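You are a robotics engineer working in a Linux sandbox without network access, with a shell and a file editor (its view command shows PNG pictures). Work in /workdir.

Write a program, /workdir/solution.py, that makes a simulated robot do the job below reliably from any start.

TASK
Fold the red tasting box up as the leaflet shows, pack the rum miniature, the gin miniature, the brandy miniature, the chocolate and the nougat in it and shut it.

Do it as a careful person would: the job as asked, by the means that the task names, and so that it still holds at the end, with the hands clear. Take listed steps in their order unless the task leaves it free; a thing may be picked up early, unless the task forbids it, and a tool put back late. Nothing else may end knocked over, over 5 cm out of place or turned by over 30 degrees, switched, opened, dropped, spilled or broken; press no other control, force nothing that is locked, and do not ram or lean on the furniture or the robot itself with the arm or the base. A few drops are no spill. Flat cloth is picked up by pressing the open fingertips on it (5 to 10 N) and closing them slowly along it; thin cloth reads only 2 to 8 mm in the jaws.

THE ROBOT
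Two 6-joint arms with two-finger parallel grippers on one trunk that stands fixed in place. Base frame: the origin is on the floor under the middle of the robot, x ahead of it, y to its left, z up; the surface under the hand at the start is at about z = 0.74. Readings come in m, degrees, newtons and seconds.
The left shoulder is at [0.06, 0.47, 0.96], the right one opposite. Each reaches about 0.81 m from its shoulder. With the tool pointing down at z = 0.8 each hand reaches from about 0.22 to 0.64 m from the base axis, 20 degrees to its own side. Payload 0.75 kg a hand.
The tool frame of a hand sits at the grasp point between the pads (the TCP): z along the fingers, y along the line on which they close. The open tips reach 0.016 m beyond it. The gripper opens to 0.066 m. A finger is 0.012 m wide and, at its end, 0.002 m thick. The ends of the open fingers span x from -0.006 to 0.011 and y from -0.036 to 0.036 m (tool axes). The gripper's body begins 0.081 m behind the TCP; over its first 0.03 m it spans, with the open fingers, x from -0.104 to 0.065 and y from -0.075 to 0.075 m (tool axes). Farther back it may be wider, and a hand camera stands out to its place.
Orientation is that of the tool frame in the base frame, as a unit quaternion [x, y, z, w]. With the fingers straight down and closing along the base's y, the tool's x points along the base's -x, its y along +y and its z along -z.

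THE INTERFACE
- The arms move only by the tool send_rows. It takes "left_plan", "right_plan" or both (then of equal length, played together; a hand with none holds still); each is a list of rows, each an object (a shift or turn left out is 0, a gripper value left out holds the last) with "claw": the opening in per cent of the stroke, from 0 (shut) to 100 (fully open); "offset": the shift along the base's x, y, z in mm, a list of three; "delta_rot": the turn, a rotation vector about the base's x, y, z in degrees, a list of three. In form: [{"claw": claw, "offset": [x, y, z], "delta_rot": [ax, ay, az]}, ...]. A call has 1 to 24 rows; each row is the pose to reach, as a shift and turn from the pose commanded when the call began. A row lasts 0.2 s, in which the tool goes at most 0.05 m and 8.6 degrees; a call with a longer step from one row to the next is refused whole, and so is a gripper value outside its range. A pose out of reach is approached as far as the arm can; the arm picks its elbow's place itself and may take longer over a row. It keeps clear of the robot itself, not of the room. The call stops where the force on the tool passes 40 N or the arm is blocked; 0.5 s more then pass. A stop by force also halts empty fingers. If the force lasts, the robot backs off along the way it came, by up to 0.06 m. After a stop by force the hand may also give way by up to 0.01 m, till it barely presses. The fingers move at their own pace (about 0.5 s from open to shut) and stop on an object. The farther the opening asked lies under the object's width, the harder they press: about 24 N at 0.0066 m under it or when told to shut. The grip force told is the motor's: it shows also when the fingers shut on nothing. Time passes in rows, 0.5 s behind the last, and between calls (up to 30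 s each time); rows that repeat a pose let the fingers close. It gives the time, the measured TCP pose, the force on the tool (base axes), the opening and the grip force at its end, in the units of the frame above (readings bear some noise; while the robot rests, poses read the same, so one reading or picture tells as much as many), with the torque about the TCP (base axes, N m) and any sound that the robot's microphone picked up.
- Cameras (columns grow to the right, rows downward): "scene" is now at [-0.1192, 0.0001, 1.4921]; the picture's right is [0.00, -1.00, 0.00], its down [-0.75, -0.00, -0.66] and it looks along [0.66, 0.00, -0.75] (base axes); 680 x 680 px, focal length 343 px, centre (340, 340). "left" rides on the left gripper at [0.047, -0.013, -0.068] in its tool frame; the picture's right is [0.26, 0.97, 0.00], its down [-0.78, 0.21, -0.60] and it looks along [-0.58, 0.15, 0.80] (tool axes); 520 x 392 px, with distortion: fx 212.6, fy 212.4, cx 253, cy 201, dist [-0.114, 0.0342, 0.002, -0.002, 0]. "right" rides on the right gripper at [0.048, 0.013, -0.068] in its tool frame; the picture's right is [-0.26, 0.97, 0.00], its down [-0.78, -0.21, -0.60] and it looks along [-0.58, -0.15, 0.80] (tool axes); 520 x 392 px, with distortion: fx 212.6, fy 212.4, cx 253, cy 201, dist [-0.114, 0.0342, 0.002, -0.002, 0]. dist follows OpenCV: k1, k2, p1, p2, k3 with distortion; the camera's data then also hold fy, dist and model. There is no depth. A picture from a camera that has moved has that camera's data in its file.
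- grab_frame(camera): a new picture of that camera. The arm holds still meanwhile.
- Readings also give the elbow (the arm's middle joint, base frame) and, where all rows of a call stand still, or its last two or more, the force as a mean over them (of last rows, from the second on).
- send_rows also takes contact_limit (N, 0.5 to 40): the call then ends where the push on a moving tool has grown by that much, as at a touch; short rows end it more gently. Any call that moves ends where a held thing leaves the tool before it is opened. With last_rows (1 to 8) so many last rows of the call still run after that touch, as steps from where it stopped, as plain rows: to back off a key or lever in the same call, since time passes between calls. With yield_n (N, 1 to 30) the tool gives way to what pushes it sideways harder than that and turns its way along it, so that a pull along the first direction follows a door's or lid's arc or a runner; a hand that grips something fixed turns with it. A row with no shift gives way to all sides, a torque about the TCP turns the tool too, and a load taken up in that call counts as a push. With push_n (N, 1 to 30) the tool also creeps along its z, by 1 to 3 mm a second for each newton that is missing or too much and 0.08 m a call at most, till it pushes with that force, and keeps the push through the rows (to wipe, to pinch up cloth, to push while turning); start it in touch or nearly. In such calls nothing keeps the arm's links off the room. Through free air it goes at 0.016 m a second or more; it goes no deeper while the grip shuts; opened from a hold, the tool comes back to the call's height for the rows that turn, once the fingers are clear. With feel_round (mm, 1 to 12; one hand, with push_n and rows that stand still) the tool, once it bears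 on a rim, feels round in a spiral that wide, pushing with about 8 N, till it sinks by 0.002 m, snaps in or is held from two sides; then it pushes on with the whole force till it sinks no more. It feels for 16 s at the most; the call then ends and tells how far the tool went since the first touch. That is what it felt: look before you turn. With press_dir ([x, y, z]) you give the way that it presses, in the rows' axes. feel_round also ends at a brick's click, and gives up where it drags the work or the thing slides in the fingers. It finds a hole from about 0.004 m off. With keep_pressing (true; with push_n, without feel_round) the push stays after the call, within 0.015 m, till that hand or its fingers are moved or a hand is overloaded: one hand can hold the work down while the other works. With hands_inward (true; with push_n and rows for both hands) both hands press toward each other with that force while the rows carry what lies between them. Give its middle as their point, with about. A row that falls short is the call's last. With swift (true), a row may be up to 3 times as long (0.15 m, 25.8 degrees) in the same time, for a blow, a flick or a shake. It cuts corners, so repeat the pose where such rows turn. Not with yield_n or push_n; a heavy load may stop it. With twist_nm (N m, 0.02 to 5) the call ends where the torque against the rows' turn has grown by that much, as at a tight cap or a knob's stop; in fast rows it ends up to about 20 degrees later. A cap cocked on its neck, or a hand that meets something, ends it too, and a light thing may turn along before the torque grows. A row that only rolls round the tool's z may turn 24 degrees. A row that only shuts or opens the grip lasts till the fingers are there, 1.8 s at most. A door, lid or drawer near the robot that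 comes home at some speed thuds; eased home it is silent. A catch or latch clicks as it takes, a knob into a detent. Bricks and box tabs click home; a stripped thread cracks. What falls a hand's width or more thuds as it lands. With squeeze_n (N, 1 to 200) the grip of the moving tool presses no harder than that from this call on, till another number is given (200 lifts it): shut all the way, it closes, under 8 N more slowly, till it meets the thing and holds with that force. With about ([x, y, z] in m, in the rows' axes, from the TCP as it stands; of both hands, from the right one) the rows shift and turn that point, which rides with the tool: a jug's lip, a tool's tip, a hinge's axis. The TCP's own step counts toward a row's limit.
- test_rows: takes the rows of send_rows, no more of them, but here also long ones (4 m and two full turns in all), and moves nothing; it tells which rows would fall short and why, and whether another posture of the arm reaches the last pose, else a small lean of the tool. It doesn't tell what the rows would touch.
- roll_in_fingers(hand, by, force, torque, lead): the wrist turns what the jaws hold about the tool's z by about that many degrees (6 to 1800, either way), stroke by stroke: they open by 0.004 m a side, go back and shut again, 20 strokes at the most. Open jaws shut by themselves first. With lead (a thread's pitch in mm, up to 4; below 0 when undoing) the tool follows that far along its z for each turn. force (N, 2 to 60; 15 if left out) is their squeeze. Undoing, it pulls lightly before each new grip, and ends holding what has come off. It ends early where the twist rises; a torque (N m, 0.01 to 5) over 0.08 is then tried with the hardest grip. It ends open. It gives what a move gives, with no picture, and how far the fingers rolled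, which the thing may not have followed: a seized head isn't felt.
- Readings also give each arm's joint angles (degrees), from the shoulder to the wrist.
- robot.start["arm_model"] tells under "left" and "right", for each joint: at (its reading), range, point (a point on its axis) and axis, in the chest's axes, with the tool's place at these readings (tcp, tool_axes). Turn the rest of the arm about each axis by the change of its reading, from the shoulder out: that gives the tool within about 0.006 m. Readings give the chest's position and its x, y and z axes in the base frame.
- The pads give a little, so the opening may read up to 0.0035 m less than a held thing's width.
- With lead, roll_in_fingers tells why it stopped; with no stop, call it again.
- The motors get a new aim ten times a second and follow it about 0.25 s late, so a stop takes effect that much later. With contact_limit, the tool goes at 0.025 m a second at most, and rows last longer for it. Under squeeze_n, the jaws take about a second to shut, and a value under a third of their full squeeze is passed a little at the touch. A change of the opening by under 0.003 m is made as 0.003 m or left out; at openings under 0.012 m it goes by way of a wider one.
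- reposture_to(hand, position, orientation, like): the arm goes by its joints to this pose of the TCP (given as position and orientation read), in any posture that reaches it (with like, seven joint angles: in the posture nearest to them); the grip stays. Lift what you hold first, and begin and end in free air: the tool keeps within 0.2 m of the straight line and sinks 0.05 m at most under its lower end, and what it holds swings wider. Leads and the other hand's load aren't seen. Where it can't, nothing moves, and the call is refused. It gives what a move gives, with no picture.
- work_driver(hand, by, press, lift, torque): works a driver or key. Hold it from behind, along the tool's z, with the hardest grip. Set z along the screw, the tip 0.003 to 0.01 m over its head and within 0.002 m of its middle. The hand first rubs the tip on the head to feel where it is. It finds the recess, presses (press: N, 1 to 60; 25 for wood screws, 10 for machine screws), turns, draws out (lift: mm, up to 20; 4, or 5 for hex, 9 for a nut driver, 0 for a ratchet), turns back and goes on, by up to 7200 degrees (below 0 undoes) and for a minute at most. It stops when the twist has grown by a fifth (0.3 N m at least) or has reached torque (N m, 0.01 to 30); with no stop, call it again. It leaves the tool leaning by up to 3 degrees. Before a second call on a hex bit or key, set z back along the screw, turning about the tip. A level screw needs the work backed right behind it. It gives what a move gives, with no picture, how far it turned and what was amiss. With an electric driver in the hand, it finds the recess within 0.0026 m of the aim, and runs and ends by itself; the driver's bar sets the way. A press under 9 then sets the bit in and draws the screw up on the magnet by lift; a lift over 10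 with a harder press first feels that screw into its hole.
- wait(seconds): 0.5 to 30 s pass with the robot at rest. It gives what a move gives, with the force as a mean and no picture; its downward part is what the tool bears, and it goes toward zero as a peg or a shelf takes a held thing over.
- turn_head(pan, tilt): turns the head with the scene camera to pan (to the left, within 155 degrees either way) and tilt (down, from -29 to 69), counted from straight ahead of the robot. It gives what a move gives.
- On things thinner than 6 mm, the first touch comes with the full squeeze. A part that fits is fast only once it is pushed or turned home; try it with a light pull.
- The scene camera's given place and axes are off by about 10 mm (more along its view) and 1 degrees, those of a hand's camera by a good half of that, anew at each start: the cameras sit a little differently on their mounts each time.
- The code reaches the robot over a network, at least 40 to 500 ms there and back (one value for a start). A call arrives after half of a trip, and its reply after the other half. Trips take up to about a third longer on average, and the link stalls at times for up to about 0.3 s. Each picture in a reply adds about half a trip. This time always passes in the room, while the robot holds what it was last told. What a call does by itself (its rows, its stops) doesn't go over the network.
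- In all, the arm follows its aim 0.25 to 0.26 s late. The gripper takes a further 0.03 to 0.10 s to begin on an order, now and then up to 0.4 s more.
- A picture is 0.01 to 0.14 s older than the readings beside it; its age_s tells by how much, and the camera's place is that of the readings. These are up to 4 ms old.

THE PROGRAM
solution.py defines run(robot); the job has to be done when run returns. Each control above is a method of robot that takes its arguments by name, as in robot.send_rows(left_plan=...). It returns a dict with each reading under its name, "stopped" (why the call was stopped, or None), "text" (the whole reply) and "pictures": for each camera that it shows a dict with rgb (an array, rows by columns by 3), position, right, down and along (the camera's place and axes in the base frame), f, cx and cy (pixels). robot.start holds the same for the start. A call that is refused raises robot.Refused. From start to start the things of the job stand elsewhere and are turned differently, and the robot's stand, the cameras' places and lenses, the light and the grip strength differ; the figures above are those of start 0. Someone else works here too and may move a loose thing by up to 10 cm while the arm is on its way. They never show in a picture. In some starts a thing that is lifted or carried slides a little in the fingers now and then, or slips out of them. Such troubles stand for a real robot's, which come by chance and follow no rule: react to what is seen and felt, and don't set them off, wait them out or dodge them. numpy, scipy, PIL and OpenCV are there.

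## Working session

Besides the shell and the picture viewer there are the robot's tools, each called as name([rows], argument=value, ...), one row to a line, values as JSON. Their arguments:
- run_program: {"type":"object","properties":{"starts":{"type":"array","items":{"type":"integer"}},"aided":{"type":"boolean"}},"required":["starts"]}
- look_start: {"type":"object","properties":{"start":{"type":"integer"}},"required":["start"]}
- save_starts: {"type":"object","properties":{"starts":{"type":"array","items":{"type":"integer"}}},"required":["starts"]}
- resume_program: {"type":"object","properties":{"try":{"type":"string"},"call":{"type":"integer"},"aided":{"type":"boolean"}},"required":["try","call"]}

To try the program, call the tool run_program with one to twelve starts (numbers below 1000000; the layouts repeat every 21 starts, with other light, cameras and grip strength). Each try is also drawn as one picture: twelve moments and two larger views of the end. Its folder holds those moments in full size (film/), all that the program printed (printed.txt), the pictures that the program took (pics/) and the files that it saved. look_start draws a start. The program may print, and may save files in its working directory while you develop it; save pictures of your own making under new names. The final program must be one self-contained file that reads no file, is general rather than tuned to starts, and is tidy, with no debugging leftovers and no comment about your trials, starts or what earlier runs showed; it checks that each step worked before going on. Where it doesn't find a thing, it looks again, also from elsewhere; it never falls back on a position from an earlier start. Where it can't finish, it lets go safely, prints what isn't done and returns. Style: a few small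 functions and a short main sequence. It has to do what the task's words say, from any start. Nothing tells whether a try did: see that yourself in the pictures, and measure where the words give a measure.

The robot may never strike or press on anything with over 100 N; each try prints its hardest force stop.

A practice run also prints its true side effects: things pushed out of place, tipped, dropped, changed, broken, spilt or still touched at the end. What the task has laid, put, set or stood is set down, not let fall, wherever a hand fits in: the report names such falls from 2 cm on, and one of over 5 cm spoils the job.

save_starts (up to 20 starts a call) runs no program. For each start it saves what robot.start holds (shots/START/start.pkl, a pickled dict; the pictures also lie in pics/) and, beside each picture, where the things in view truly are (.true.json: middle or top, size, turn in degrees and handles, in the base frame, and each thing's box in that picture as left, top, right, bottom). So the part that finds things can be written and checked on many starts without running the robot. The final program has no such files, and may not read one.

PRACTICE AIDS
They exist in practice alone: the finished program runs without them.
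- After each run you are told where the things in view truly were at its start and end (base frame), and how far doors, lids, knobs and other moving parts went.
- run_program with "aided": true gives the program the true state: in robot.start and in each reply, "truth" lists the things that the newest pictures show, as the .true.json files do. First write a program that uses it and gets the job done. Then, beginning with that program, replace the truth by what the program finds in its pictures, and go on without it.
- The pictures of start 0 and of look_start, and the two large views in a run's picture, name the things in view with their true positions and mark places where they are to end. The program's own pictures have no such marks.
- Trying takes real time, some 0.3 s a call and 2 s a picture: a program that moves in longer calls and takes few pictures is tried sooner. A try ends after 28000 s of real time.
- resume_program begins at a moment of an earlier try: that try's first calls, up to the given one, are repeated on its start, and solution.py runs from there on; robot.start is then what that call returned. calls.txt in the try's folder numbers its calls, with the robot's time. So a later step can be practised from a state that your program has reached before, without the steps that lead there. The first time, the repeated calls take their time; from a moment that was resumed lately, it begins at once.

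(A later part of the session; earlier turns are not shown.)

```bash
cd /workdir && cat rig.py fold.py dev.py
```

```text
# ---------------------------------------------------------------- the robot
FRICTION = np.array([0.22, 0.87, 0.55, 0.25, 0.15, 0.38])
SOFTNESS = np.array([0.45, 0.25, 0.22, 0.8, 0.36, 1.5])
OPEN = 0.066
UPRIGHT = np.array([0, 0, 0, 0, 9999, 0])
Aim = namedtuple("Aim", "place axes opening load", defaults=(None, np.zeros(6)))
NB = 3 + len(HINGES)
PART = {"box": slice(0, NB), "left": slice(NB, NB + 9), "right": slice(NB + 9, NB + 18), "scene": slice(NB + 18, NB + 24)}


def in_short_steps(start, rows):
    out, (p0, R0) = [], start
    for p, R, opening in rows:
        rv = rotvec(R @ R0.T)
        n = int(max(np.linalg.norm(p - p0) / 0.047, np.linalg.norm(rv) / 8.2)) + 1
        out += [(p0 + t * (p - p0), spun(t * rv) @ R0, opening) for t in np.arange(1, n + 1) / n]
        p0, R0 = p, R
    return out


class Rig:
    """The robot, with a running estimate of the box and of the arms' and cameras' errors."""

    def __init__(self, robot):
        self.robot, self.last = robot, dict(robot.start)
        self.x = np.zeros(NB + 24)
        arm = [1, 1, 1.5, 2.5, 2.5, 3, 0.004, 0.004, 0.003]
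        self.cov = np.diag(np.square(np.r_[0.01, 0.01, 2, [0.01] * len(HINGES), arm, arm, [0.01] * 3, [0.8] * 3]))
        self.cmd = {h: self.read(h) for h in HANDS}
        self.aim = {h: Aim(*self.read(h), self.width(h)) for h in HANDS}
        self.lead = {h: np.zeros(6) for h in HANDS}
        self.bias = {h: droop(h, self.q(h)) for h in HANDS}
        self.nominal, self.mount, self.seen_at = {}, {}, {h: self.q(h) for h in HANDS}
        for h in HANDS:
            pic, (p, R) = robot.start["pictures"][h], self.read(h)
            c, C = camera_pose(pic)
            self.nominal[h] = (c - p) @ R, R.T @ C
            self.mount[h], _ = find_mount(pic, self.nominal[h], self.width(h))

    @property
    def box(self):
        return self.x[PART["box"]]

    def take(self, reply):
        self.last.update(reply)
        return reply

    def read(self, h):
        return np.array(self.last[h + "_position"]), Rot.from_quat(self.last[h + "_orientation"]).as_matrix()

    def q(self, h):
        told = np.delete(self.last[h + "_joint angles"], 2)
        q = joints(h, *self.read(h), told)
        return told if q is None or np.abs(q - told).max() > 0.3 else q

    def width(self, h):
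        return self.last[h + "_grip_width"]

    def force(self, h):
        return np.array(self.last[h + "_wrist_force"])

    def true_pose(self, h, q, x=None):
        error = (self.x if x is None else x)[PART[h]]
        p, R = links(h, q + error[:6])[2]
        return p + error[6:], R

    def pose(self, h):
        return self.true_pose(h, self.q(h))

    def doubt(self, **sigmas):
        for name, sigma in sigmas.items():
            i = ["x", "y", "yaw"].index(name) if name in ("x", "y", "yaw") else 3 + HINGES.index(name)
            self.cov[i, i] += sigma ** 2

    def eye(self, camera, pic):
        """The true pose of the camera that took a picture, as a function of the estimate."""
        c, C = camera_pose(pic)
        if camera == "scene":
            return lambda x: nudged((c, C), x[PART["scene"]])
        R = C @ self.nominal[camera][1].T
        told = self.q(camera)
        q = joints(camera, c - R @ self.nominal[camera][0], R, told)
        q = told if q is None or np.abs(q - told).max() > 2 else q
        moved = min(1.0, np.abs(q - self.seen_at[camera]).max() / 15 + 0.1)
        self.cov[PART[camera], PART[camera]] += moved * np.diag(np.square([0.03] * 3 + [0.12] * 3 + [0.0005] * 3))
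        self.seen_at[camera] = q

        def pose(x):
            p, R = self.true_pose(camera, q, x)
            return p + R @ self.mount[camera][0], R @ self.mount[camera][1]
        return pose

    def look(self, camera):
        return self.take(self.robot.grab_frame(camera=camera))["pictures"][camera]

    def see(self, camera, reaches=(12, 7, 4, 2.5, 2), pic=None):
        pic = pic or self.look(camera)
        eye = self.eye(camera, pic)
        self.x, self.cov, ok = fit_edges(pic, lambda x: box_edges(x[PART["box"]], eye(x)), outline_measure(pic),
                                         self.x, self.cov, reaches)
        self.fitted = pic, eye(self.x), ok
        return ok.sum()

    def motor_angles(self, h, p, R, near):
        error = self.x[PART[h]]
        q = joints(h, p - error[6:], R, near + error[:6])
        if q is None:
            raise Failed(f"the {h} hand can't reach {np.round(p, 3)}")
        return q - error[:6]

    def rows(self, h, path, step, swing):
        """Commanded poses that take the true tool along a path, allowing for droop, load and joint friction."""
        last, out = self.aim[h], []
        q0 = self.motor_angles(h, last.place, last.axes, self.q(h))
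        for aim in path:
            aim = aim._replace(opening=last.opening) if aim.opening is None else aim
            rv = rotvec(aim.axes @ last.axes.T)
            n = int(max(np.linalg.norm(aim.place - last.place) / step, np.linalg.norm(rv) / swing,
                        np.linalg.norm(aim.load - last.load) / 5)) + 1
            for t in np.arange(1, n + 1) / n:
                place, opening, load = (a + t * (b - a) for a, b in (
                    (last.place, aim.place), (last.opening, aim.opening), (last.load, aim.load)))
                q = self.motor_angles(h, place, spun(t * rv) @ last.axes, q0)
                self.lead[h] = np.clip(self.lead[h] + 10 * (q - q0), -FRICTION, FRICTION)
                give = SOFTNESS * joint_torques(h, q, load) - droop(h, q)
                out.append((*links(h, q + give + self.bias[h] + self.lead[h])[2], opening))
                q0 = q
            last = aim
        self.aim[h] = last
        return in_short_steps(self.cmd[h], out)

    def send(self, plans, retries=6, **options):
        """Plays rows of commanded poses; goes on where card merely slid through the fingers. False if cut short."""
        n = max(map(len, plans.values()))
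        plans = {h: rows + rows[-1:] * (n - len(rows)) for h, rows in plans.items()}
        reply = self.take(self.robot.send_rows(**options, **{h + "_plan": [
            dict(offset=((p - self.cmd[h][0]) * 1000).tolist(), delta_rot=rotvec(R @ self.cmd[h][1].T).tolist(),
                 claw=float(np.clip(100 * opening / OPEN, 0, 100))) for p, R, opening in rows[:24]]
            for h, rows in plans.items()}))
        if not reply["stopped"] and "out of reach" not in reply["text"]:
            self.cmd.update({h: rows[:24][-1][:2] for h, rows in plans.items()})
            return n <= 24 or self.send({h: rows[24:] for h, rows in plans.items()}, retries, **options)
        print("STOP", (reply["stopped"] or "")[:70], [l for l in reply["text"].split("\n") if "reach" in l])
        row = re.search(r"row (\d+)", reply["stopped"] or "")
        rest = {h: [(*self.cmd[h], self.aim[h].opening)] for h in HANDS if row}
        rest.update({h: rows[(int(row[1]) if row else min(n, 24)) - 1:] for h, rows in plans.items()})
        self.cmd.update({h: self.read(h) for h in rest})
        if retries and "held thing" in (reply["stopped"] or ""):
            return self.send({h: in_short_steps(self.cmd[h], rows) for h, rows in rest.items()}, retries - 1)
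        self.aim.update({h: Aim(*self.pose(h), rows[0][2]) for h, rows in rest.items()})
        return False

    def move(self, step=0.03, swing=6.0, free=True, left=None, right=None, **options):
        """Plays each hand's path of aims; False if the robot cut it short."""
        before = {h: self.q(h) for h in HANDS}
        plans = {h: self.rows(h, path, step, swing) for h, path in zip(HANDS, (left, right)) if path}
        if not self.send(plans, **options):
            return False
        for h in plans if free else ():
            q = self.q(h)
            miss = self.motor_angles(h, *self.aim[h][:2], q) - q
            self.bias[h] += miss * np.where(np.abs(q - before[h]) > 0.15, [0.5, 0.7, 0.5, 0.4, 0.4, 0.4], 0.2)
        return True

    def go(self, h, *path, **options):
        return self.move(**{h: list(path)}, **options)

    def way(self, h, aim):
        """A straight way to an aim on which the wrist turns within its range."""
        start, q = self.aim[h], self.q(h)
        q0, q1 = (self.motor_angles(h, a.place, a.axes, near) for a, near in ((start, q), (aim, UPRIGHT)))
        return [aim._replace(place=start.place + t * (aim.place - start.place), axes=self.true_pose(h, q0 + t * (q1 - q0))[1])
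                for t in (0.25, 0.5, 0.75, 1)]

    def settle(self, h, aim, within=0.0012):
        for _ in range(5):
            self.go(h, aim, step=0.006, swing=2)
            if np.linalg.norm(self.pose(h)[0] - aim.place) < within:
                break


class Failed(Exception):
    pass

# ---------------------------------------------------------------- folding
TIP = np.array([0.0042, 0, 0.016])
Crease = namedtuple("Crease", "at out facing width")


def sind(a):
    return np.sin(np.radians(a))


def cosd(a):
    return np.cos(np.radians(a))


def straddle(crease, inset, tilt, opening, rise=0.0, press=0.0, twist=0.0, shove=0.0):
    """The hand across a crease: one fingertip on the board inset from it, the body tilted inward."""
    R = frame(crease.out * sind(tilt) - UP * cosd(tilt), x=crease.facing)
    tip = crease.at - inset * crease.out + UP * (BOARD / 2 + rise + 0.0024 * sind(tilt))
    place = tip + (crease.out * cosd(tilt) + UP * sind(tilt)) * opening / 2 - R @ TIP
    force = -UP * press - crease.out * shove
    return Aim(place, R, opening, np.r_[force, np.cross(tip - place, force) + twist * np.cross(crease.out, UP)])


def span(crease, inset, tilt, angle):
    """The opening at which the outer finger of a straddling hand touches a panel raised by angle."""
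    r = np.linspace(0, crease.width, 30)
    u, z = r * cosd(angle) + BOARD / 2 * sind(angle) + inset, r * sind(angle) - BOARD / 2 * (cosd(angle) + 1)
    along, up = u * cosd(tilt) + z * sind(tilt), z * cosd(tilt) - u * sind(tilt) - 0.0024 * sind(tilt)
    return max(np.where(up > -0.002, along - 0.1 * up, 0).max(), 0)


def pinch(crease, angle, reach, opening=0.0, press=0.0, twist=0.0):
    """The hand over the edge of a panel raised by angle, with the fingertips on its faces at reach from the crease."""
    along = crease.out * cosd(angle) + UP * sind(angle)
    R = frame(-along, x=crease.facing)
    place = crease.at + reach * along - R @ TIP
    force = -UP * press
    return Aim(place, R, opening, np.r_[force, np.cross(crease.at - place, force) + twist * np.cross(crease.out, UP)])

# ---- dev helpers
import pickle
np.set_printoptions(precision=4, suppress=True, linewidth=200)
DOWN = np.diag([-1.0, 1.0, -1.0])
TN = {"left side":"side-","right side":"side+","left front ear":"fore-","right front ear":"fore+","left back ear":"hind-","right back ear":"hind+","front wall":"front","wall top":"rim","inner wall":"inner","back wall":"back","lid":"lid","lid flap":"flap","left lid wing":"wing-","right lid wing":"wing+"}
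def truth(rig):
    return {TN.get(n, n): t for t in rig.last.get("truth", []) for n in [t["name"].replace("red tasting ", "").replace("box ", "")]}
def angles(rig):
    T = truth(rig)
    s = " ".join(f"{n}={t['now']:.0f}" for n, t in sorted(T.items()) if "now" in t and abs(t["now"]) > 0.5)
    if "box" in T:
        b = T["box"]; s += f" | {b['centre']} {b['yaw']:.0f} {b.get('tilt')}"
    return s
def onbox(rig, p):
    return (p - [rig.box[0], rig.box[1], TABLE]) @ turn(UP, rig.box[2])
def say(rig, h, tag=""):
    p, R = rig.pose(h); c, C = rig.aim[h][:2]
    print(f"{tag} {h[0]} p={np.round(onbox(rig,p)*1000,1)} e={np.round((p-c)@turn(UP, rig.box[2])*1000,1)} r={np.round(rotvec(R@C.T),1)} F={rig.force(h)} w={rig.width(h)*1000:.1f} {angles(rig)}")
def radial(h, p, tilt=0.0, spin=0.0):
    d = np.array([p[0]-SHOULDER[h][0], p[1]-SHOULDER[h][1], 0.0]); d = unit(d)
    z = -UP*np.cos(np.radians(tilt)) + d*np.sin(np.radians(tilt))
    return frame(z, y=np.cross(UP, d)) @ turn(UP, spin)
LOG = []
_take = Rig.take
def _t(self, reply):
    r = _take(self, reply)
    LOG.append(({k: v for k, v in reply.items() if k != "pictures"}, dict(self.cmd)))
    for l in reply["text"].split("\n"):
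        if "sound" in l or "heard" in l or "click" in l: print("SOUND", l)
    return r
Rig.take = _t
def dump():
    pickle.dump(LOG, open("log.pkl", "wb"))
def boxframe(rig):
    R = turn(UP, rig.box[2]); c = np.array([*rig.box[:2], TABLE])
    return (lambda *v: c + R @ np.array(v)), R
def lean(d, deg):
    return -UP*np.cos(np.radians(deg)) + unit(d)*np.sin(np.radians(deg))
_see = Rig.see
NS = [0]; LOUD = []
def _s(self, camera, *a, **k):
    n = _see(self, camera, *a, **k)
    pic, eye, ok = self.fitted
    im = np.ascontiguousarray(pic["rgb"][:, :, ::-1]); u = project(pic, box_edges(self.box, eye)[0]); k = 1
    if camera == "scene":
        c = np.nanmean(u, 0).astype(int); c = np.clip(c, 135, 540); im = cv2.resize(im[c[1]-98:c[1]+98, c[0]-130:c[0]+130], None, fx=2, fy=2, interpolation=cv2.INTER_CUBIC); u = (u - c + [130.5, 98.5])*2 - 0.5
    for a, o in zip(u, ok):
        if np.isfinite(a[0]) and abs(a).max() < 2000: cv2.circle(im, tuple((a*16).astype(int).tolist()), 10, (0,255,0) if o else (255,128,0), -1, cv2.LINE_AA, 4)
    NS[0] += 1
    cv2.imwrite(f"{NS[0]:03d}_{camera[0]}.jpg", im if camera == "scene" else im[::-1, ::-1])
    if LOUD: print(f"see{NS[0]} {camera} n={n} box={self.box[:3]}", " ".join(f"{m}={a:.0f}" for m, a in zip(HINGES, self.box[3:]) if abs(a) > 1), "| true", angles(self))
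    return n
Rig.see = _s
def init_truth(rig):
    b = truth(rig)["box"]; rig.x[:3] = [*b["centre"][:2], b["yaw"]]
WIDE = (30, 22, 14, 8, 4, 2.5, 2)
def save(rig, name):
    pickle.dump(({**{k: v for k, v in rig.__dict__.items() if k not in ("robot", "fitted")}, "aim": {h: tuple(a) for h, a in rig.aim.items()}}, len(LOG) + BASE[0]), open(name + ".pkl", "wb"))
    print("CHECKPOINT", name, len(LOG) + BASE[0])
BASE = [0]
def load(robot, run, name):
    import glob
    d, BASE[0] = pickle.load(open(glob.glob(f"/workdir/runs/{run:03d}_*/{name}.pkl")[0], "rb"))
    rig = Rig.__new__(Rig); rig.__dict__.update(d); rig.robot = robot; rig.last.update(robot.start)
    rig.aim = {h: a if len(a) == 4 else (*a, rig.width(h)) for h, a in rig.aim.items()}; rig.aim = {h: Aim(*a) for h, a in rig.aim.items()}
    return rig
def about(pose, pivot, T):
    return pivot + T @ (pose[0] - pivot), T @ pose[1]
def tips(rig, h, corner=0.0042):
    p, R = rig.pose(h)
    t = np.array([onbox(rig, p + R @ [corner, s * rig.width(h) / 2, 0.016]) * 1000 for s in (1, -1)])
    return f"{np.round(t[0],1)} {np.round(t[1],1)} F {rig.force(h)} g {rig.last[h+'_grasp_force']} w {rig.width(h)*1000:.1f} {angles(rig).split('|')[0]}"
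def sync(rig):
    for n, t in truth(rig).items():
        if n in HINGES: rig.x[3+HINGES.index(n)] = t["now"]
def track(rig, cams, reaches=(8, 4, 2.5, 2)):
    b = truth(rig).get("box")
    if b: rig.x[:2] = b["centre"][:2]; rig.x[2] = b["yaw"]
    for i, s in enumerate((0.0007, 0.0007, 0.5)): rig.cov[i, :] = rig.cov[:, i] = 0; rig.cov[i, i] = s * s
    sync(rig)
    for c in cams: rig.see(c, reaches)
def side_crease(rig, s, y):
    B, RB = boxframe(rig)
    return Crease(B(s*0.1015, y, BOARD/2), s*RB[:,0], -RB[:,1], 0.0478)
def T(rig, n): return truth(rig)[n]["now"] if n in truth(rig) else rig.box[3+HINGES.index(n)]
```

```bash
cd /workdir && cat steps.py steps2.py e22.py steps4.py e32.py e37.py
```

```text
def lift(rig, h, get, a0):
    c = get(); w = 0.009 + c.width*cosd(a0)
    rig.go(h, straddle(c, 0.005, 0, w, 0.05), straddle(c, 0.005, 0, w, 0.025)); track(rig, [h]); c = get()
    low = -3 if a0 < 6 else 0
    rig.settle(h, straddle(c, 0.005, low/2, w, 0.004))
    a = straddle(c, 0.005, low, w, press=20, shove=2); a = a._replace(load=a.load*[1,1,1,0.6,0.6,0.6])
    rig.go(h, a, a, *[a._replace(opening=0)]*3, free=False, squeeze_n=13)
    for tilt in (14, 28, 42):
        ok = rig.go(h, straddle(c, 0.0, tilt, rig.width(h), press=21, twist=0.25, shove=5)._replace(opening=0), free=False, swing=2.5); print(tilt, f"w{rig.width(h)*1000:.0f}", angles(rig).split("|")[0], end="; ")
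        if not ok or rig.last[h+"_grasp_force"] < 4 or rig.width(h) < 0.008: break
    else: rig.take(rig.robot.wait(seconds=3))
    p, R = rig.pose(h)
    rig.go(h, Aim(p+UP*0.003, R, 0), *[Aim(p+UP*0.004, R, OPEN)]*3, Aim(p+UP*0.05, R), free=False, squeeze_n=200)
    print("after", angles(rig))
def slide(rig, h, x, y, yaw):
    B, RB = boxframe(rig); R = frame(-UP, x=-RB[:,1]); p = B(-0.02,-0.04,BOARD) - R@TIP; ld = np.r_[-14*UP,0,0,0]
    rig.go(h, Aim(p+UP*0.03, R, OPEN), Aim(p+UP*0.003, R), Aim(p, R, None, ld), free=False)
    Tn = turn(UP, yaw-rig.box[2]); p = np.array([x,y,0]) + Tn @ (p - [*rig.box[:2], 0])
    rig.go(h, Aim(p, Tn@R, None, ld), free=False, step=0.01, swing=2); print("slid", tips(rig,h), angles(rig))
    rig.go(h, Aim(p+UP*0.05, Tn@R), free=False); track(rig, [h])
def carry(rig, h, x, y, yaw):
    a = rig.aim[h]; Tn = turn(UP, yaw-rig.box[2])
    p = np.array([x,y,0]) + Tn @ (a.place - [*rig.box[:2], 0])
    rig.go(h, Aim(a.place+UP*0.002, a.axes), Aim(p+UP*0.002, Tn @ a.axes), Aim(p, Tn @ a.axes), step=0.015, swing=3, free=False)
    rig.x[:3] = x, y, yaw; print("carried", tips(rig,h), angles(rig))
def bend(rig, h, get, a0, hold, to=None):
    c = get(); inset = -0.010*cosd(a0); rise = 0.010*sind(a0); w = min(OPEN, 0.012 + c.width*cosd(a0))
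    rig.go(h, straddle(c, inset+0.006, 0, w, 0.05)); track(rig, [h]); c = get()
    rig.settle(h, straddle(c, inset+0.006, 0, w, rise+0.002))
    rig.go(h, *[rig.aim[h]._replace(opening=0)]*3, free=False, squeeze_n=22)
    for a in (90, 105, 120, 137):
        rig.go(h, pinch(c, a, 0.013, press=7, twist=0.2), free=False, swing=4)
        if a == 105 and to: track(rig, []); carry(rig, h, *to); c = get()
    rig.take(rig.robot.wait(seconds=hold)); print("held", angles(rig))
    rig.go(h, pinch(c, 115, 0.013, press=4), pinch(c, 100, 0.013, press=2), free=False)
def release(rig, h):
    a = rig.aim[h]
    rig.go(h, *[Aim(a.place, a.axes, 0.04)]*3, Aim(a.place+UP*0.06, a.axes), free=False, squeeze_n=200); print("released", angles(rig))
def fold_side(rig, h, s, y, hold, to=None):
    name = "side+" if s > 0 else "side-"; get = lambda: side_crease(rig, s, y)
    for k in range(4):
        if T(rig, name) > 24: break
        lift(rig, h, get, T(rig, name))
    else: raise Failed("no lift")
    bend(rig, h, get, T(rig, name), hold, to)

def hold(rig, h, x, y, P=12):
    B, RB = boxframe(rig); R = frame(-UP, x=RB[:,1]*(1 if h == "left" else -1)); p = B(x,y,BOARD) - R@TIP
    rig.go(h, *rig.way(h, Aim(p+UP*0.09, R, OPEN)), Aim(p+UP*0.004, R)); rig.go(h, Aim(p, R, None, np.r_[-P*UP,0,0,0]), free=False)
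def unhold(rig, h):
    p, R = rig.pose(h); rig.go(h, Aim(p+UP*0.002, R), Aim(p+UP*0.10, R), free=False)
def ear_aim(rig, s, e, a, flip, opening, rise=0.0, off=0.0):
    B, RB = boxframe(rig); d = RB @ [-s*sind(a), e*cosd(a), 0]
    R = frame(-UP, x=flip*d)
    return Aim(B(s*(0.1015+off), e*0.0735, 0.032+rise) + 0.035*d - R@[0.002,0,0.016], R, opening)
def fold_ear(rig, h, s, e, top, wait):
    name = ("fore" if e < 0 else "hind") + ("+" if s > 0 else "-")
    def room(flip):
        q = np.array([joints(h, *ear_aim(rig, s, e, a, flip, 0)[:2])[5] for a in range(0, 160, 10)])
        return -abs(q).max()
    flip = max((1, -1), key=room)
    rig.go(h, *rig.way(h, ear_aim(rig, s, e, 0, flip, 0.03, 0.05, 0.006))); track(rig, [h])
    rig.settle(h, ear_aim(rig, s, e, 0, flip, 0.03, 0.02, 0.006), 0.002)
    rig.go(h, ear_aim(rig, s, e, 0, flip, 0.03, 0, 0.005), *[ear_aim(rig, s, e, 0, flip, 0, 0, 0.004)]*3, free=False, squeeze_n=20); print(name, f"w{rig.width(h)*1000:.1f}", end="; ")
    for part in ((10, 30, 50, 70, 90), (110, 130, top)):
        rig.go(h, *[ear_aim(rig, s, e, a, flip, 0) for a in part], free=False, swing=7); print(part[-1], f"w{rig.width(h)*1000:.1f}", rig.force(h), angles(rig).split("|")[0], end="; ")
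    rig.take(rig.robot.wait(seconds=wait))
    rig.go(h, *[ear_aim(rig, s, e, a, flip, 0) for a in (130, 110, 92)], *[ear_aim(rig, s, e, 90, flip, 0.03)]*3, ear_aim(rig, s, e, 90, flip, 0.03, 0.06), free=False, swing=7, squeeze_n=200)
    print("\n  ->", angles(rig))
def A(rig, names=("front", "rim", "inner")):
    t = truth(rig); return "/".join(f"{t[n]['now']:.0f}" if n in t else "-" for n in names)
def tip_aim(point, R, opening=0.0, side=0, force=np.zeros(3)):
    place = point - R @ (TIP + [0, side*opening/2, 0])
    return Aim(place, R, opening, np.r_[force, np.cross(point - place, force)])
def crease_of(rig, name, along=0.0):
    B, RB = boxframe(rig); _, at, away, outline = PANELS[name]
    out = RB @ [*away, 0]; run = RB[:, 1 if away[0] else 0]
    width = 0.053 if name == "rim" else max((np.array(outline) - at) @ away)/1000
    return Crease(B(at[0]/1000, at[1]/1000, BOARD/2) + along*run, out, -run, width)
def lift(rig, h, name, along, tilts=(14, 28, 42)):
    names = ("rim", "inner") if name == "rim" else (name,); a0 = sum(T(rig, n) for n in names)
    c = crease_of(rig, name, along); w = 0.009 + c.width*cosd(a0)
    rig.go(h, *rig.way(h, straddle(c, 0.005, 0, w, 0.07)), straddle(c, 0.005, 0, w, 0.025)); track(rig, [h]); c = crease_of(rig, name, along)
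    low = -3 if a0 < 6 else 0
    rig.settle(h, straddle(c, 0.005, low/2, w, 0.004))
    a = straddle(c, 0.005, low, w, press=20, shove=2); a = a._replace(load=a.load*[1,1,1,0.6,0.6,0.6])
    rig.go(h, a, a, *[a._replace(opening=0)]*3, free=False, squeeze_n=13); print(name, end=": ")
    for tilt in tilts:
        ok = rig.go(h, straddle(c, 0.0, tilt, rig.width(h), press=21, twist=0.25, shove=5)._replace(opening=0), free=False, swing=2.5); print(f"w{rig.width(h)*1000:.0f}", A(rig, names), end="; ")
        if not ok or rig.last[h+"_grasp_force"] < 4 or rig.width(h) < 0.008: break
    else: rig.take(rig.robot.wait(seconds=3))
    p, R = rig.pose(h)
    rig.go(h, Aim(p+UP*0.003, R, 0), *[Aim(p+UP*0.004, R, OPEN)]*3, Aim(p+UP*0.05, R), free=False, squeeze_n=200)
    print("->", A(rig, names), angles(rig).split("|")[-1])
REACH = 0.02
def grip(rig, h, name, along):
    a0 = T(rig, name); c = crease_of(rig, name, along); w = min(OPEN, 0.016 + c.width*abs(cosd(a0)))
    inset = 0.006 + max(0, -c.width*cosd(a0)) - 0.012*max(0, cosd(a0))
    rig.go(h, *rig.way(h, straddle(c, inset, 0, w, 0.06))); track(rig, [h]); c = crease_of(rig, name, along)
    rig.settle(h, straddle(c, inset, 0, w, REACH*sind(a0)-0.0015))
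    rig.go(h, *[rig.aim[h]._replace(opening=0)]*3, free=False, squeeze_n=200); print("grip", f"w{rig.width(h)*1000:.1f}", end="; ")
    rig.go(h, pinch(c, 90, REACH, press=4, twist=0.1), free=False, swing=4)
def overbend(c, angle, tilt, opening, press):
    R = frame(c.out*sind(tilt) - UP*cosd(tilt), x=c.facing)
    tip = c.at + REACH*(c.out*cosd(angle) + UP*sind(angle)) + BOARD/2*(c.out*sind(angle) - UP*cosd(angle))
    return tip_aim(tip, R, opening, np.sign(R[:,1]@c.out), -UP*press)
def bend(rig, h, name, along, peak, hold):
    c = crease_of(rig, name, along)
    rig.go(h, *[pinch(c, a, REACH, press=7, twist=0.2) for a in (105, 120, 135)], free=False, swing=4); print(A(rig, [name]), f"w{rig.width(h)*1000:.1f}", end="; ")
    L = c.width - REACH
    def stage(a, press, tilt=None):
        w = 0.003
        for _ in range(8):
            t = np.degrees(np.arcsin(np.clip((REACH*sind(a) - BOARD/2*(cosd(a)+1))/(w+0.0024), 0, 0.7))) if tilt is None else tilt
            w = L*sind(a-90-t) + 0.007
        return overbend(c, a, t, w, press)
    path = [stage(137, 14, 42), stage(140, 18, 35), stage(145, 20, 26)] + [stage(a, 22) for a in np.linspace(148, peak, 3)]
    for part in (path[:2], path[2:4], path[4:]):
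        rig.go(h, *part, free=False, swing=3); print(A(rig, [name]), f"w{rig.width(h)*1000:.0f}", rig.force(h)[2], end="; ")
    rig.take(rig.robot.wait(seconds=hold)); print("held", A(rig, [name]), end="; ")
    rig.go(h, overbend(c, 135, 15, 0.035, 12), overbend(c, 110, 5, 0.03, 3), overbend(c, 75, 0, 0.03, 0), free=False, swing=3, step=0.005); print("->", A(rig, [name]), angles(rig).split("|")[-1])
def regrip(rig, h, name, along):
    track(rig, []); c = crease_of(rig, name, along)
    rig.go(h, pinch(c, 90, REACH, 0.03), *[pinch(c, 90, REACH)]*3, free=False)
def carry(rig, h, x, y, yaw):
    a = rig.aim[h]; Tn = turn(UP, yaw-rig.box[2])
    p = np.array([x,y,0]) + Tn @ (a.place - [*rig.box[:2], 0])
    rig.go(h, Aim(a.place+UP*0.002, a.axes), Aim(p+UP*0.002, Tn @ a.axes), Aim(p, Tn @ a.axes), step=0.015, swing=3, free=False)
    rig.x[:3] = x, y, yaw; print("carried", angles(rig).split("|")[-1])
def release(rig, h):
    a = rig.aim[h]
    rig.go(h, *[Aim(a.place, a.axes, 0.04)]*3, Aim(a.place+UP*0.06, a.axes), free=False, squeeze_n=200)
def fold_ear(rig, h, s, e, top, wait):
    name = ("fore" if e < 0 else "hind") + ("+" if s > 0 else "-")
    def room(flip):
        q = np.array([joints(h, *ear_aim(rig, s, e, a, flip, 0)[:2])[5] for a in range(0, 160, 10)])
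        return -abs(q).max()
    flip = max((1, -1), key=room)
    rig.go(h, *rig.way(h, ear_aim(rig, s, e, 0, flip, 0.03, 0.05))); track(rig, [h])
    rig.settle(h, ear_aim(rig, s, e, 0, flip, 0.03, 0.02), 0.002)
    rig.go(h, ear_aim(rig, s, e, 0, flip, 0.03), *[ear_aim(rig, s, e, 0, flip, 0)]*3, free=False, squeeze_n=20); print(name, f"w{rig.width(h)*1000:.1f}", end="; ")
    rig.go(h, *[ear_aim(rig, s, e, a, flip, 0) for a in (10, 30, 50, 70, 90, 110, 130, top)], free=False, swing=7)
    rig.take(rig.robot.wait(seconds=wait))
    rig.go(h, *[ear_aim(rig, s, e, a, flip, 0) for a in (130, 110, 92)], *[ear_aim(rig, s, e, 90, flip, 0.03)]*3, ear_aim(rig, s, e, 90, flip, 0.03, 0.06), free=False, swing=7, squeeze_n=200)
    print("->", A(rig, [name, "side"+name[-1]]))
def front(rig, h, g):
    B, RB = boxframe(rig); X, Y = RB[:,0], RB[:,1]
    R = frame(lean(-Y, 30), y=X); R = R if R[:,0]@Y < 0 else frame(lean(-Y, 30), y=-X)
    p = B(0, 0.015, BOARD)
    rig.go(g, *rig.way(g, tip_aim(p+UP*0.09, R, 0.04)), tip_aim(p+UP*0.004, R, 0.04)); rig.go(g, tip_aim(p, R, 0.04, 0, -14*UP), free=False)
    track(rig, []); B, RB = boxframe(rig); X, Y = RB[:,0], RB[:,1]
    P = lambda u, z: B(0, -0.0765+u/1000, BOARD/2+z/1000)
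    def W(u, z, l, w=0, f=(0, 0)):
        R = frame(lean(Y, l), x=-X); return tip_aim(P(u, z), R, w/1000, np.sign(R[:,1]@Y), f[0]*Y+f[1]*UP)
    def tell(): print(np.round(onbox(rig, rig.pose(h)[0] + rig.pose(h)[1]@TIP)*1000 + [0,76.5,-1.5])[1:], rig.force(h), f"w{rig.width(h)*1000:.0f}", A(rig), A(rig, ["fore+", "fore-", "side+", "side-"]), angles(rig).split("|")[-1])
    rig.go(h, W(-115, 50, 42), W(-115, 8, 42)); rig.settle(h, W(-110, 3, 42))
    for part in ([W(-92, 3, 42), W(-84, 22, 42, 0, (2, 2)), W(-73, 42, 42, 0, (3, 2)), W(-42, 70, 42, 0, (4, 2)), W(-5, 80, 40, 0, (5, 0)), W(15, 78, 38, 0, (8, -3))], [W(32, 66, 34, 0, (6, -7))], [W(40, 52, 30, 0, (1, -10))]):
        rig.go(h, *part, step=0.01, free=False); tell()
    unhold(rig, g); rig.go(g, Aim(rig.aim[g].place + 0.1*Y + 0.02*UP, rig.aim[g].axes)); save(rig, "f")
    for part in ([W(40, 52, 15, 25, (0, -10)), W(40, 52, 0, 55, (0, -10))], [W(40, 32, 0, 52, (0, -10))], [W(34, 20, 0, 40, (0, -8))], [W(24, 13, 0, 28, (0, -6))], [W(9, 10, 0, 11, (0, -4))]):
        ok = rig.go(h, *part, step=0.005, free=False); tell()
        if not ok: return
    a = rig.aim[h]; rig.go(h, *[a._replace(opening=0)]*3, free=False); tell()

def run(robot):
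    rig = load(robot, 32, "a"); track(rig, [])
    slide(rig, "right", 0.335, -0.11, 0)
    fold_side(rig, "right", 1, -0.03, 20)
    carry(rig, "right", 0.345, -0.02, 0)
    release(rig, "right"); track(rig, ["right"]); save(rig, "a")
    hold(rig, "left", 0, 0.2); track(rig, ["left"])
    fold_ear(rig, "right", 1, -1, 150, 2)
    fold_ear(rig, "right", -1, -1, 150, 8)
    save(rig, "b"); unhold(rig, "left")
    hold(rig, "right", 0, -0.15)
    fold_ear(rig, "left", 1, 1, 150, 5)
    fold_ear(rig, "left", -1, 1, 150, 5)
    unhold(rig, "right"); track(rig, ["scene", "left", "right"]); save(rig, "c"); dump()
def front(rig, h, g):
    def fr():
        B, RB = boxframe(rig); return B, RB[:,0], RB[:,1]
    def W(u, z, l, w=0, f=(0, 0), side=1):
        B, X, Y = fr(); R = frame(lean(Y, l), x=-X); return tip_aim(B(0, -0.0765+u/1000, BOARD/2+z/1000), R, w/1000, side*np.sign(R[:,1]@Y), f[0]*Y+f[1]*UP)
    def H(u, z, l, w=60, f=(0, 0)): return W(u, z, l, w, f, -1)
    def F(up, low, f=(0, 0)):
        d = np.subtract(up, low); return W(*up, np.degrees(np.arctan2(d[1], d[0])), np.hypot(*d), f)
    B, X, Y = fr()
    rig.go(h, H(-125, 70, 0), H(-125, 40, 48))
    R = frame(lean(-Y, 30), y=X); R = R if R[:,0]@Y < 0 else frame(lean(-Y, 30), y=-X)
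    p = B(0, 0.015, BOARD)
    rig.go(g, *rig.way(g, tip_aim(p+UP*0.09, R, 0.04)), tip_aim(p+UP*0.004, R, 0.04)); rig.go(g, tip_aim(p, R, 0.04, 0, -14*UP), free=False)
    track(rig, []); B, X, Y = fr()
    def tell():
        p, R = rig.pose(h); t = [np.round(onbox(rig, p + R@(TIP + [0, s*np.sign(R[:,1]@Y)*rig.width(h)/2, 0]))*1000 + [0,76.5,-1.5])[1:] for s in (1, -1)]
        print(*t, rig.force(h), f"g{rig.last[h+'_grasp_force']:.0f}", A(rig), A(rig, ["fore+", "fore-", "side+", "side-"]), angles(rig).split("|")[-1])
    rig.go(h, H(-120, 9, 48)); rig.settle(h, H(-112, 3, 48))
    for part in ([H(-70, 4, 48, 60, (2, 0))], [H(-58, 22, 52, 60, (3, 4)), H(-40, 40, 55, 60, (5, 4))], [H(-18, 48, 55, 60, (5, 1)), H(-5, 50, 55, 60, (5, 0))]):
        rig.go(h, *part, step=0.01, free=False); tell()
    rig.take(rig.robot.wait(seconds=3))
    rig.go(h, H(-50, 62, 55), H(-105, 80, 55), H(-115, 60, 55, 0), H(-100, 24, 55, 0), H(-60, 22, 55, 0), step=0.02, free=False); tell(); save(rig, "e")
    for part in ([H(-28, 28, 60, 0, (3, 2)), H(-12, 36, 65, 0, (6, 0))], [H(-12, 36, 65, 42, (6, 0))], [F((20, 72), (-4, 36), (5, -3))], [F((29, 55), (-4, 34), (2, -9))]):
        rig.go(h, *part, step=0.006, free=False); tell()
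    save(rig, "f")
    for part in ([F((29, 38), (-3, 28), (0, -10))], None, [F((22, 23), (-2, 20), (0, -10))], [F((15, 16), (-2, 15), (0, -6))], [F((9, 13), (-2, 13), (0, -4))]):
        if not part: unhold(rig, g); rig.go(g, Aim(rig.aim[g].place + 0.1*Y + 0.02*UP, rig.aim[g].axes)); continue
        ok = rig.go(h, *part, step=0.004, free=False); tell()
        if not ok: return
    a = rig.aim[h]; rig.go(h, *[a._replace(opening=0)]*3, free=False); tell(); save(rig, "g")
    rig.go(h, W(9, 8, 0, 11, (0, -20))._replace(opening=0), free=False); tell()
    rig.go(h, a._replace(opening=0), free=False)
def run(robot):
    rig = load(robot, 41, "e"); track(rig, []); h, g = "right", "left"; x0 = 0.06
    def fr():
        B, RB = boxframe(rig); return B, RB[:,0], RB[:,1]
    def W(u, z, l, w=0, f=(0, 0), side=1):
        B, X, Y = fr(); R = frame(lean(Y, l), x=-X); return tip_aim(B(x0, -0.0765+u/1000, BOARD/2+z/1000), R, w/1000, side*np.sign(R[:,1]@Y), f[0]*Y+f[1]*UP)
    def H(u, z, l, w=60, f=(0, 0)): return W(u, z, l, w, f, -1)
    def F(up, low, f=(0, 0)):
        d = np.subtract(up, low); return W(*up, np.degrees(np.arctan2(d[1], d[0])), np.hypot(*d), f)
    B, X, Y = fr()
    def tell():
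        p, R = rig.pose(h); t = [np.round(onbox(rig, p + R@(TIP + [0, s*np.sign(R[:,1]@Y)*rig.width(h)/2, 0]))*1000 + [0,76.5,-1.5])[1:] for s in (1, -1)]
        print(*t, rig.force(h), f"g{rig.last[h+'_grasp_force']:.0f}", A(rig), A(rig, ["fore+", "fore-", "side+", "side-"]), angles(rig).split("|")[-1])
    rig.go(h, H(-60, 22, 55, 0))
    for part in ([H(-28, 28, 60, 0, (3, 2)), H(-12, 36, 65, 0, (6, 0)), H(-12, 36, 65, 42, (6, 0)), F((20, 72), (-6, 36), (5, -3))], [F((33, 58), (-7, 34), (3, -9))], [F((24, 52), (-11, 32), (-5, -10))], [F((22, 38), (-9, 28), (-3, -10))]):
        rig.go(h, *part, step=0.006, free=False); tell()
    unhold(rig, g); rig.go(g, *rig.way(g, Aim(np.array([0.33, 0.14, 0.9]), DOWN, 0.0))); save(rig, "f")
    for part in ([F((20, 23), (-5, 20), (0, -10))], [F((15, 13), (-2, 13), (0, -6))]):
        ok = rig.go(h, *part, step=0.004, free=False); tell()
        if not ok: return
    a = rig.aim[h]; track(rig, []); B, X, Y = fr()
    R = frame(lean(X-0.2*Y, 20), x=Y); p = B(-0.075, -0.0765+0.005, 0.054)
    def tell2(): print(np.round(onbox(rig, rig.pose(g)[0] + rig.pose(g)[1]@TIP)*1000 + [0,76.5,-1.5]), rig.force(g), rig.force(h), f"w{rig.width(h)*1000:.1f}", A(rig), A(rig, ["fore+", "fore-", "side+", "side-"]), angles(rig).split("|")[-1])
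    rig.go(g, *rig.way(g, tip_aim(p+0.05*Y+0.03*UP-0.03*X, R))); rig.settle(g, tip_aim(p+0.02*UP, R)); rig.settle(g, tip_aim(p+0.006*UP, R)); tell2(); save(rig, "g")
    for f in (10, 22):
        ok = rig.go(g, tip_aim(p, R, 0, 0, -f*UP), free=False); tell2()
    rig.go(h, *[F((8, 13), (-2, 13), (0, -4))._replace(opening=0)]*6, free=False, squeeze_n=8); tell2()
    for f in (27, 31):
        ok = rig.go(g, tip_aim(p-0.002*UP, R, 0, 0, -f*UP), free=False); tell2()
    rig.take(robot.wait(seconds=5)); tell2()
    rig.look("scene"); rig.look("left")
    rig.go(g, tip_aim(p+0.01*UP, R), tip_aim(p+0.05*Y+0.03*UP-0.03*X, R), free=False); tell()
    rig.go(h, *[a._replace(opening=OPEN)]*3, free=False); tell(); rig.go(h, Aim(a.place+0.07*UP, a.axes), free=False); print(angles(rig)); track(rig, ["scene", "left", "right"]); save(rig, "c"); dump()
def tab(rig):
    t = truth(rig)
    try: f, m, i = (t[n]["now"] for n in ("front", "rim", "inner"))
    except KeyError: return A(rig)
    a = np.radians(np.cumsum([f, m, i])); l = np.array([47.5, 7, 49])
    return f"{f}/{m}/{i} u{-(l*np.cos(a)).sum():.1f} z{(l*np.sin(a)).sum():.2f} s" + "/".join(str(t[n]["now"]) for n in ("side+", "side-") if n in t)
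def run(robot):
    rig = load(robot, 48, "g"); track(rig, []); h, g = "right", "left"; x0 = 0.06
    B, RB = boxframe(rig); X, Y = RB[:,0], RB[:,1]
    R = frame(lean(X-0.2*Y, 11), x=Y); p = B(-0.072, -0.0765+0.005, 0.054)
    def tell2(): print(np.round(onbox(rig, rig.pose(g)[0] + rig.pose(g)[1]@TIP)*1000 + [0,76.5,-1.5])[1:], np.round(onbox(rig, rig.pose(h)[0] + rig.pose(h)[1]@TIP)*1000 + [0,76.5,-1.5])[1:], rig.force(g)[2], rig.force(h)[2], f"w{rig.width(h)*1000:.1f} g{rig.last[h+'_grasp_force']:.0f}", tab(rig), angles(rig).split("|")[-1][-4:])
    rig.go(g, tip_aim(p+0.006*UP, R)); a = rig.aim[h]
    rig.go(g, *[tip_aim(p, R, 0, 0, -30*UP + 2*Y)]*6, free=False); tell2()
    rig.take(robot.wait(seconds=3)); tell2()
    rig.go(g, tip_aim(p+0.003*UP, R), free=False); a = a._replace(opening=0)
    rig.go(h, *[a]*8, free=False, squeeze_n=9); tell2()
    rig.go(h, *[a]*6, free=False, squeeze_n=3); tell2()
    rig.go(g, *[tip_aim(p, R, 0, 0, -30*UP + 2*Y)]*6, free=False); tell2()
    rig.take(robot.wait(seconds=5)); tell2()
    rig.go(h, Aim(a.place - 0.006*UP, a.axes, 0, np.r_[-12*UP, 0, 0, 0]), free=False, step=0.002, squeeze_n=7); tell2()
    for d in (1, -1, 1, -1):
        rig.go(h, Aim(a.place - 0.006*UP, a.axes, 0, np.r_[-12*UP + 8*d*X, 0, 0, 0]), free=False); tell2()
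    rig.go(h, *[a._replace(opening=0.025)]*3, free=False, squeeze_n=200); tell2()
    rig.go(g, tip_aim(p+0.01*UP, R), tip_aim(p+0.05*Y+0.03*UP-0.03*X, R), free=False); tell2()
    rig.go(h, *[a._replace(opening=OPEN)]*3, free=False, squeeze_n=200); rig.go(h, Aim(a.place+0.07*UP, a.axes), free=False); print(angles(rig)); save(rig, "c"); dump()
```

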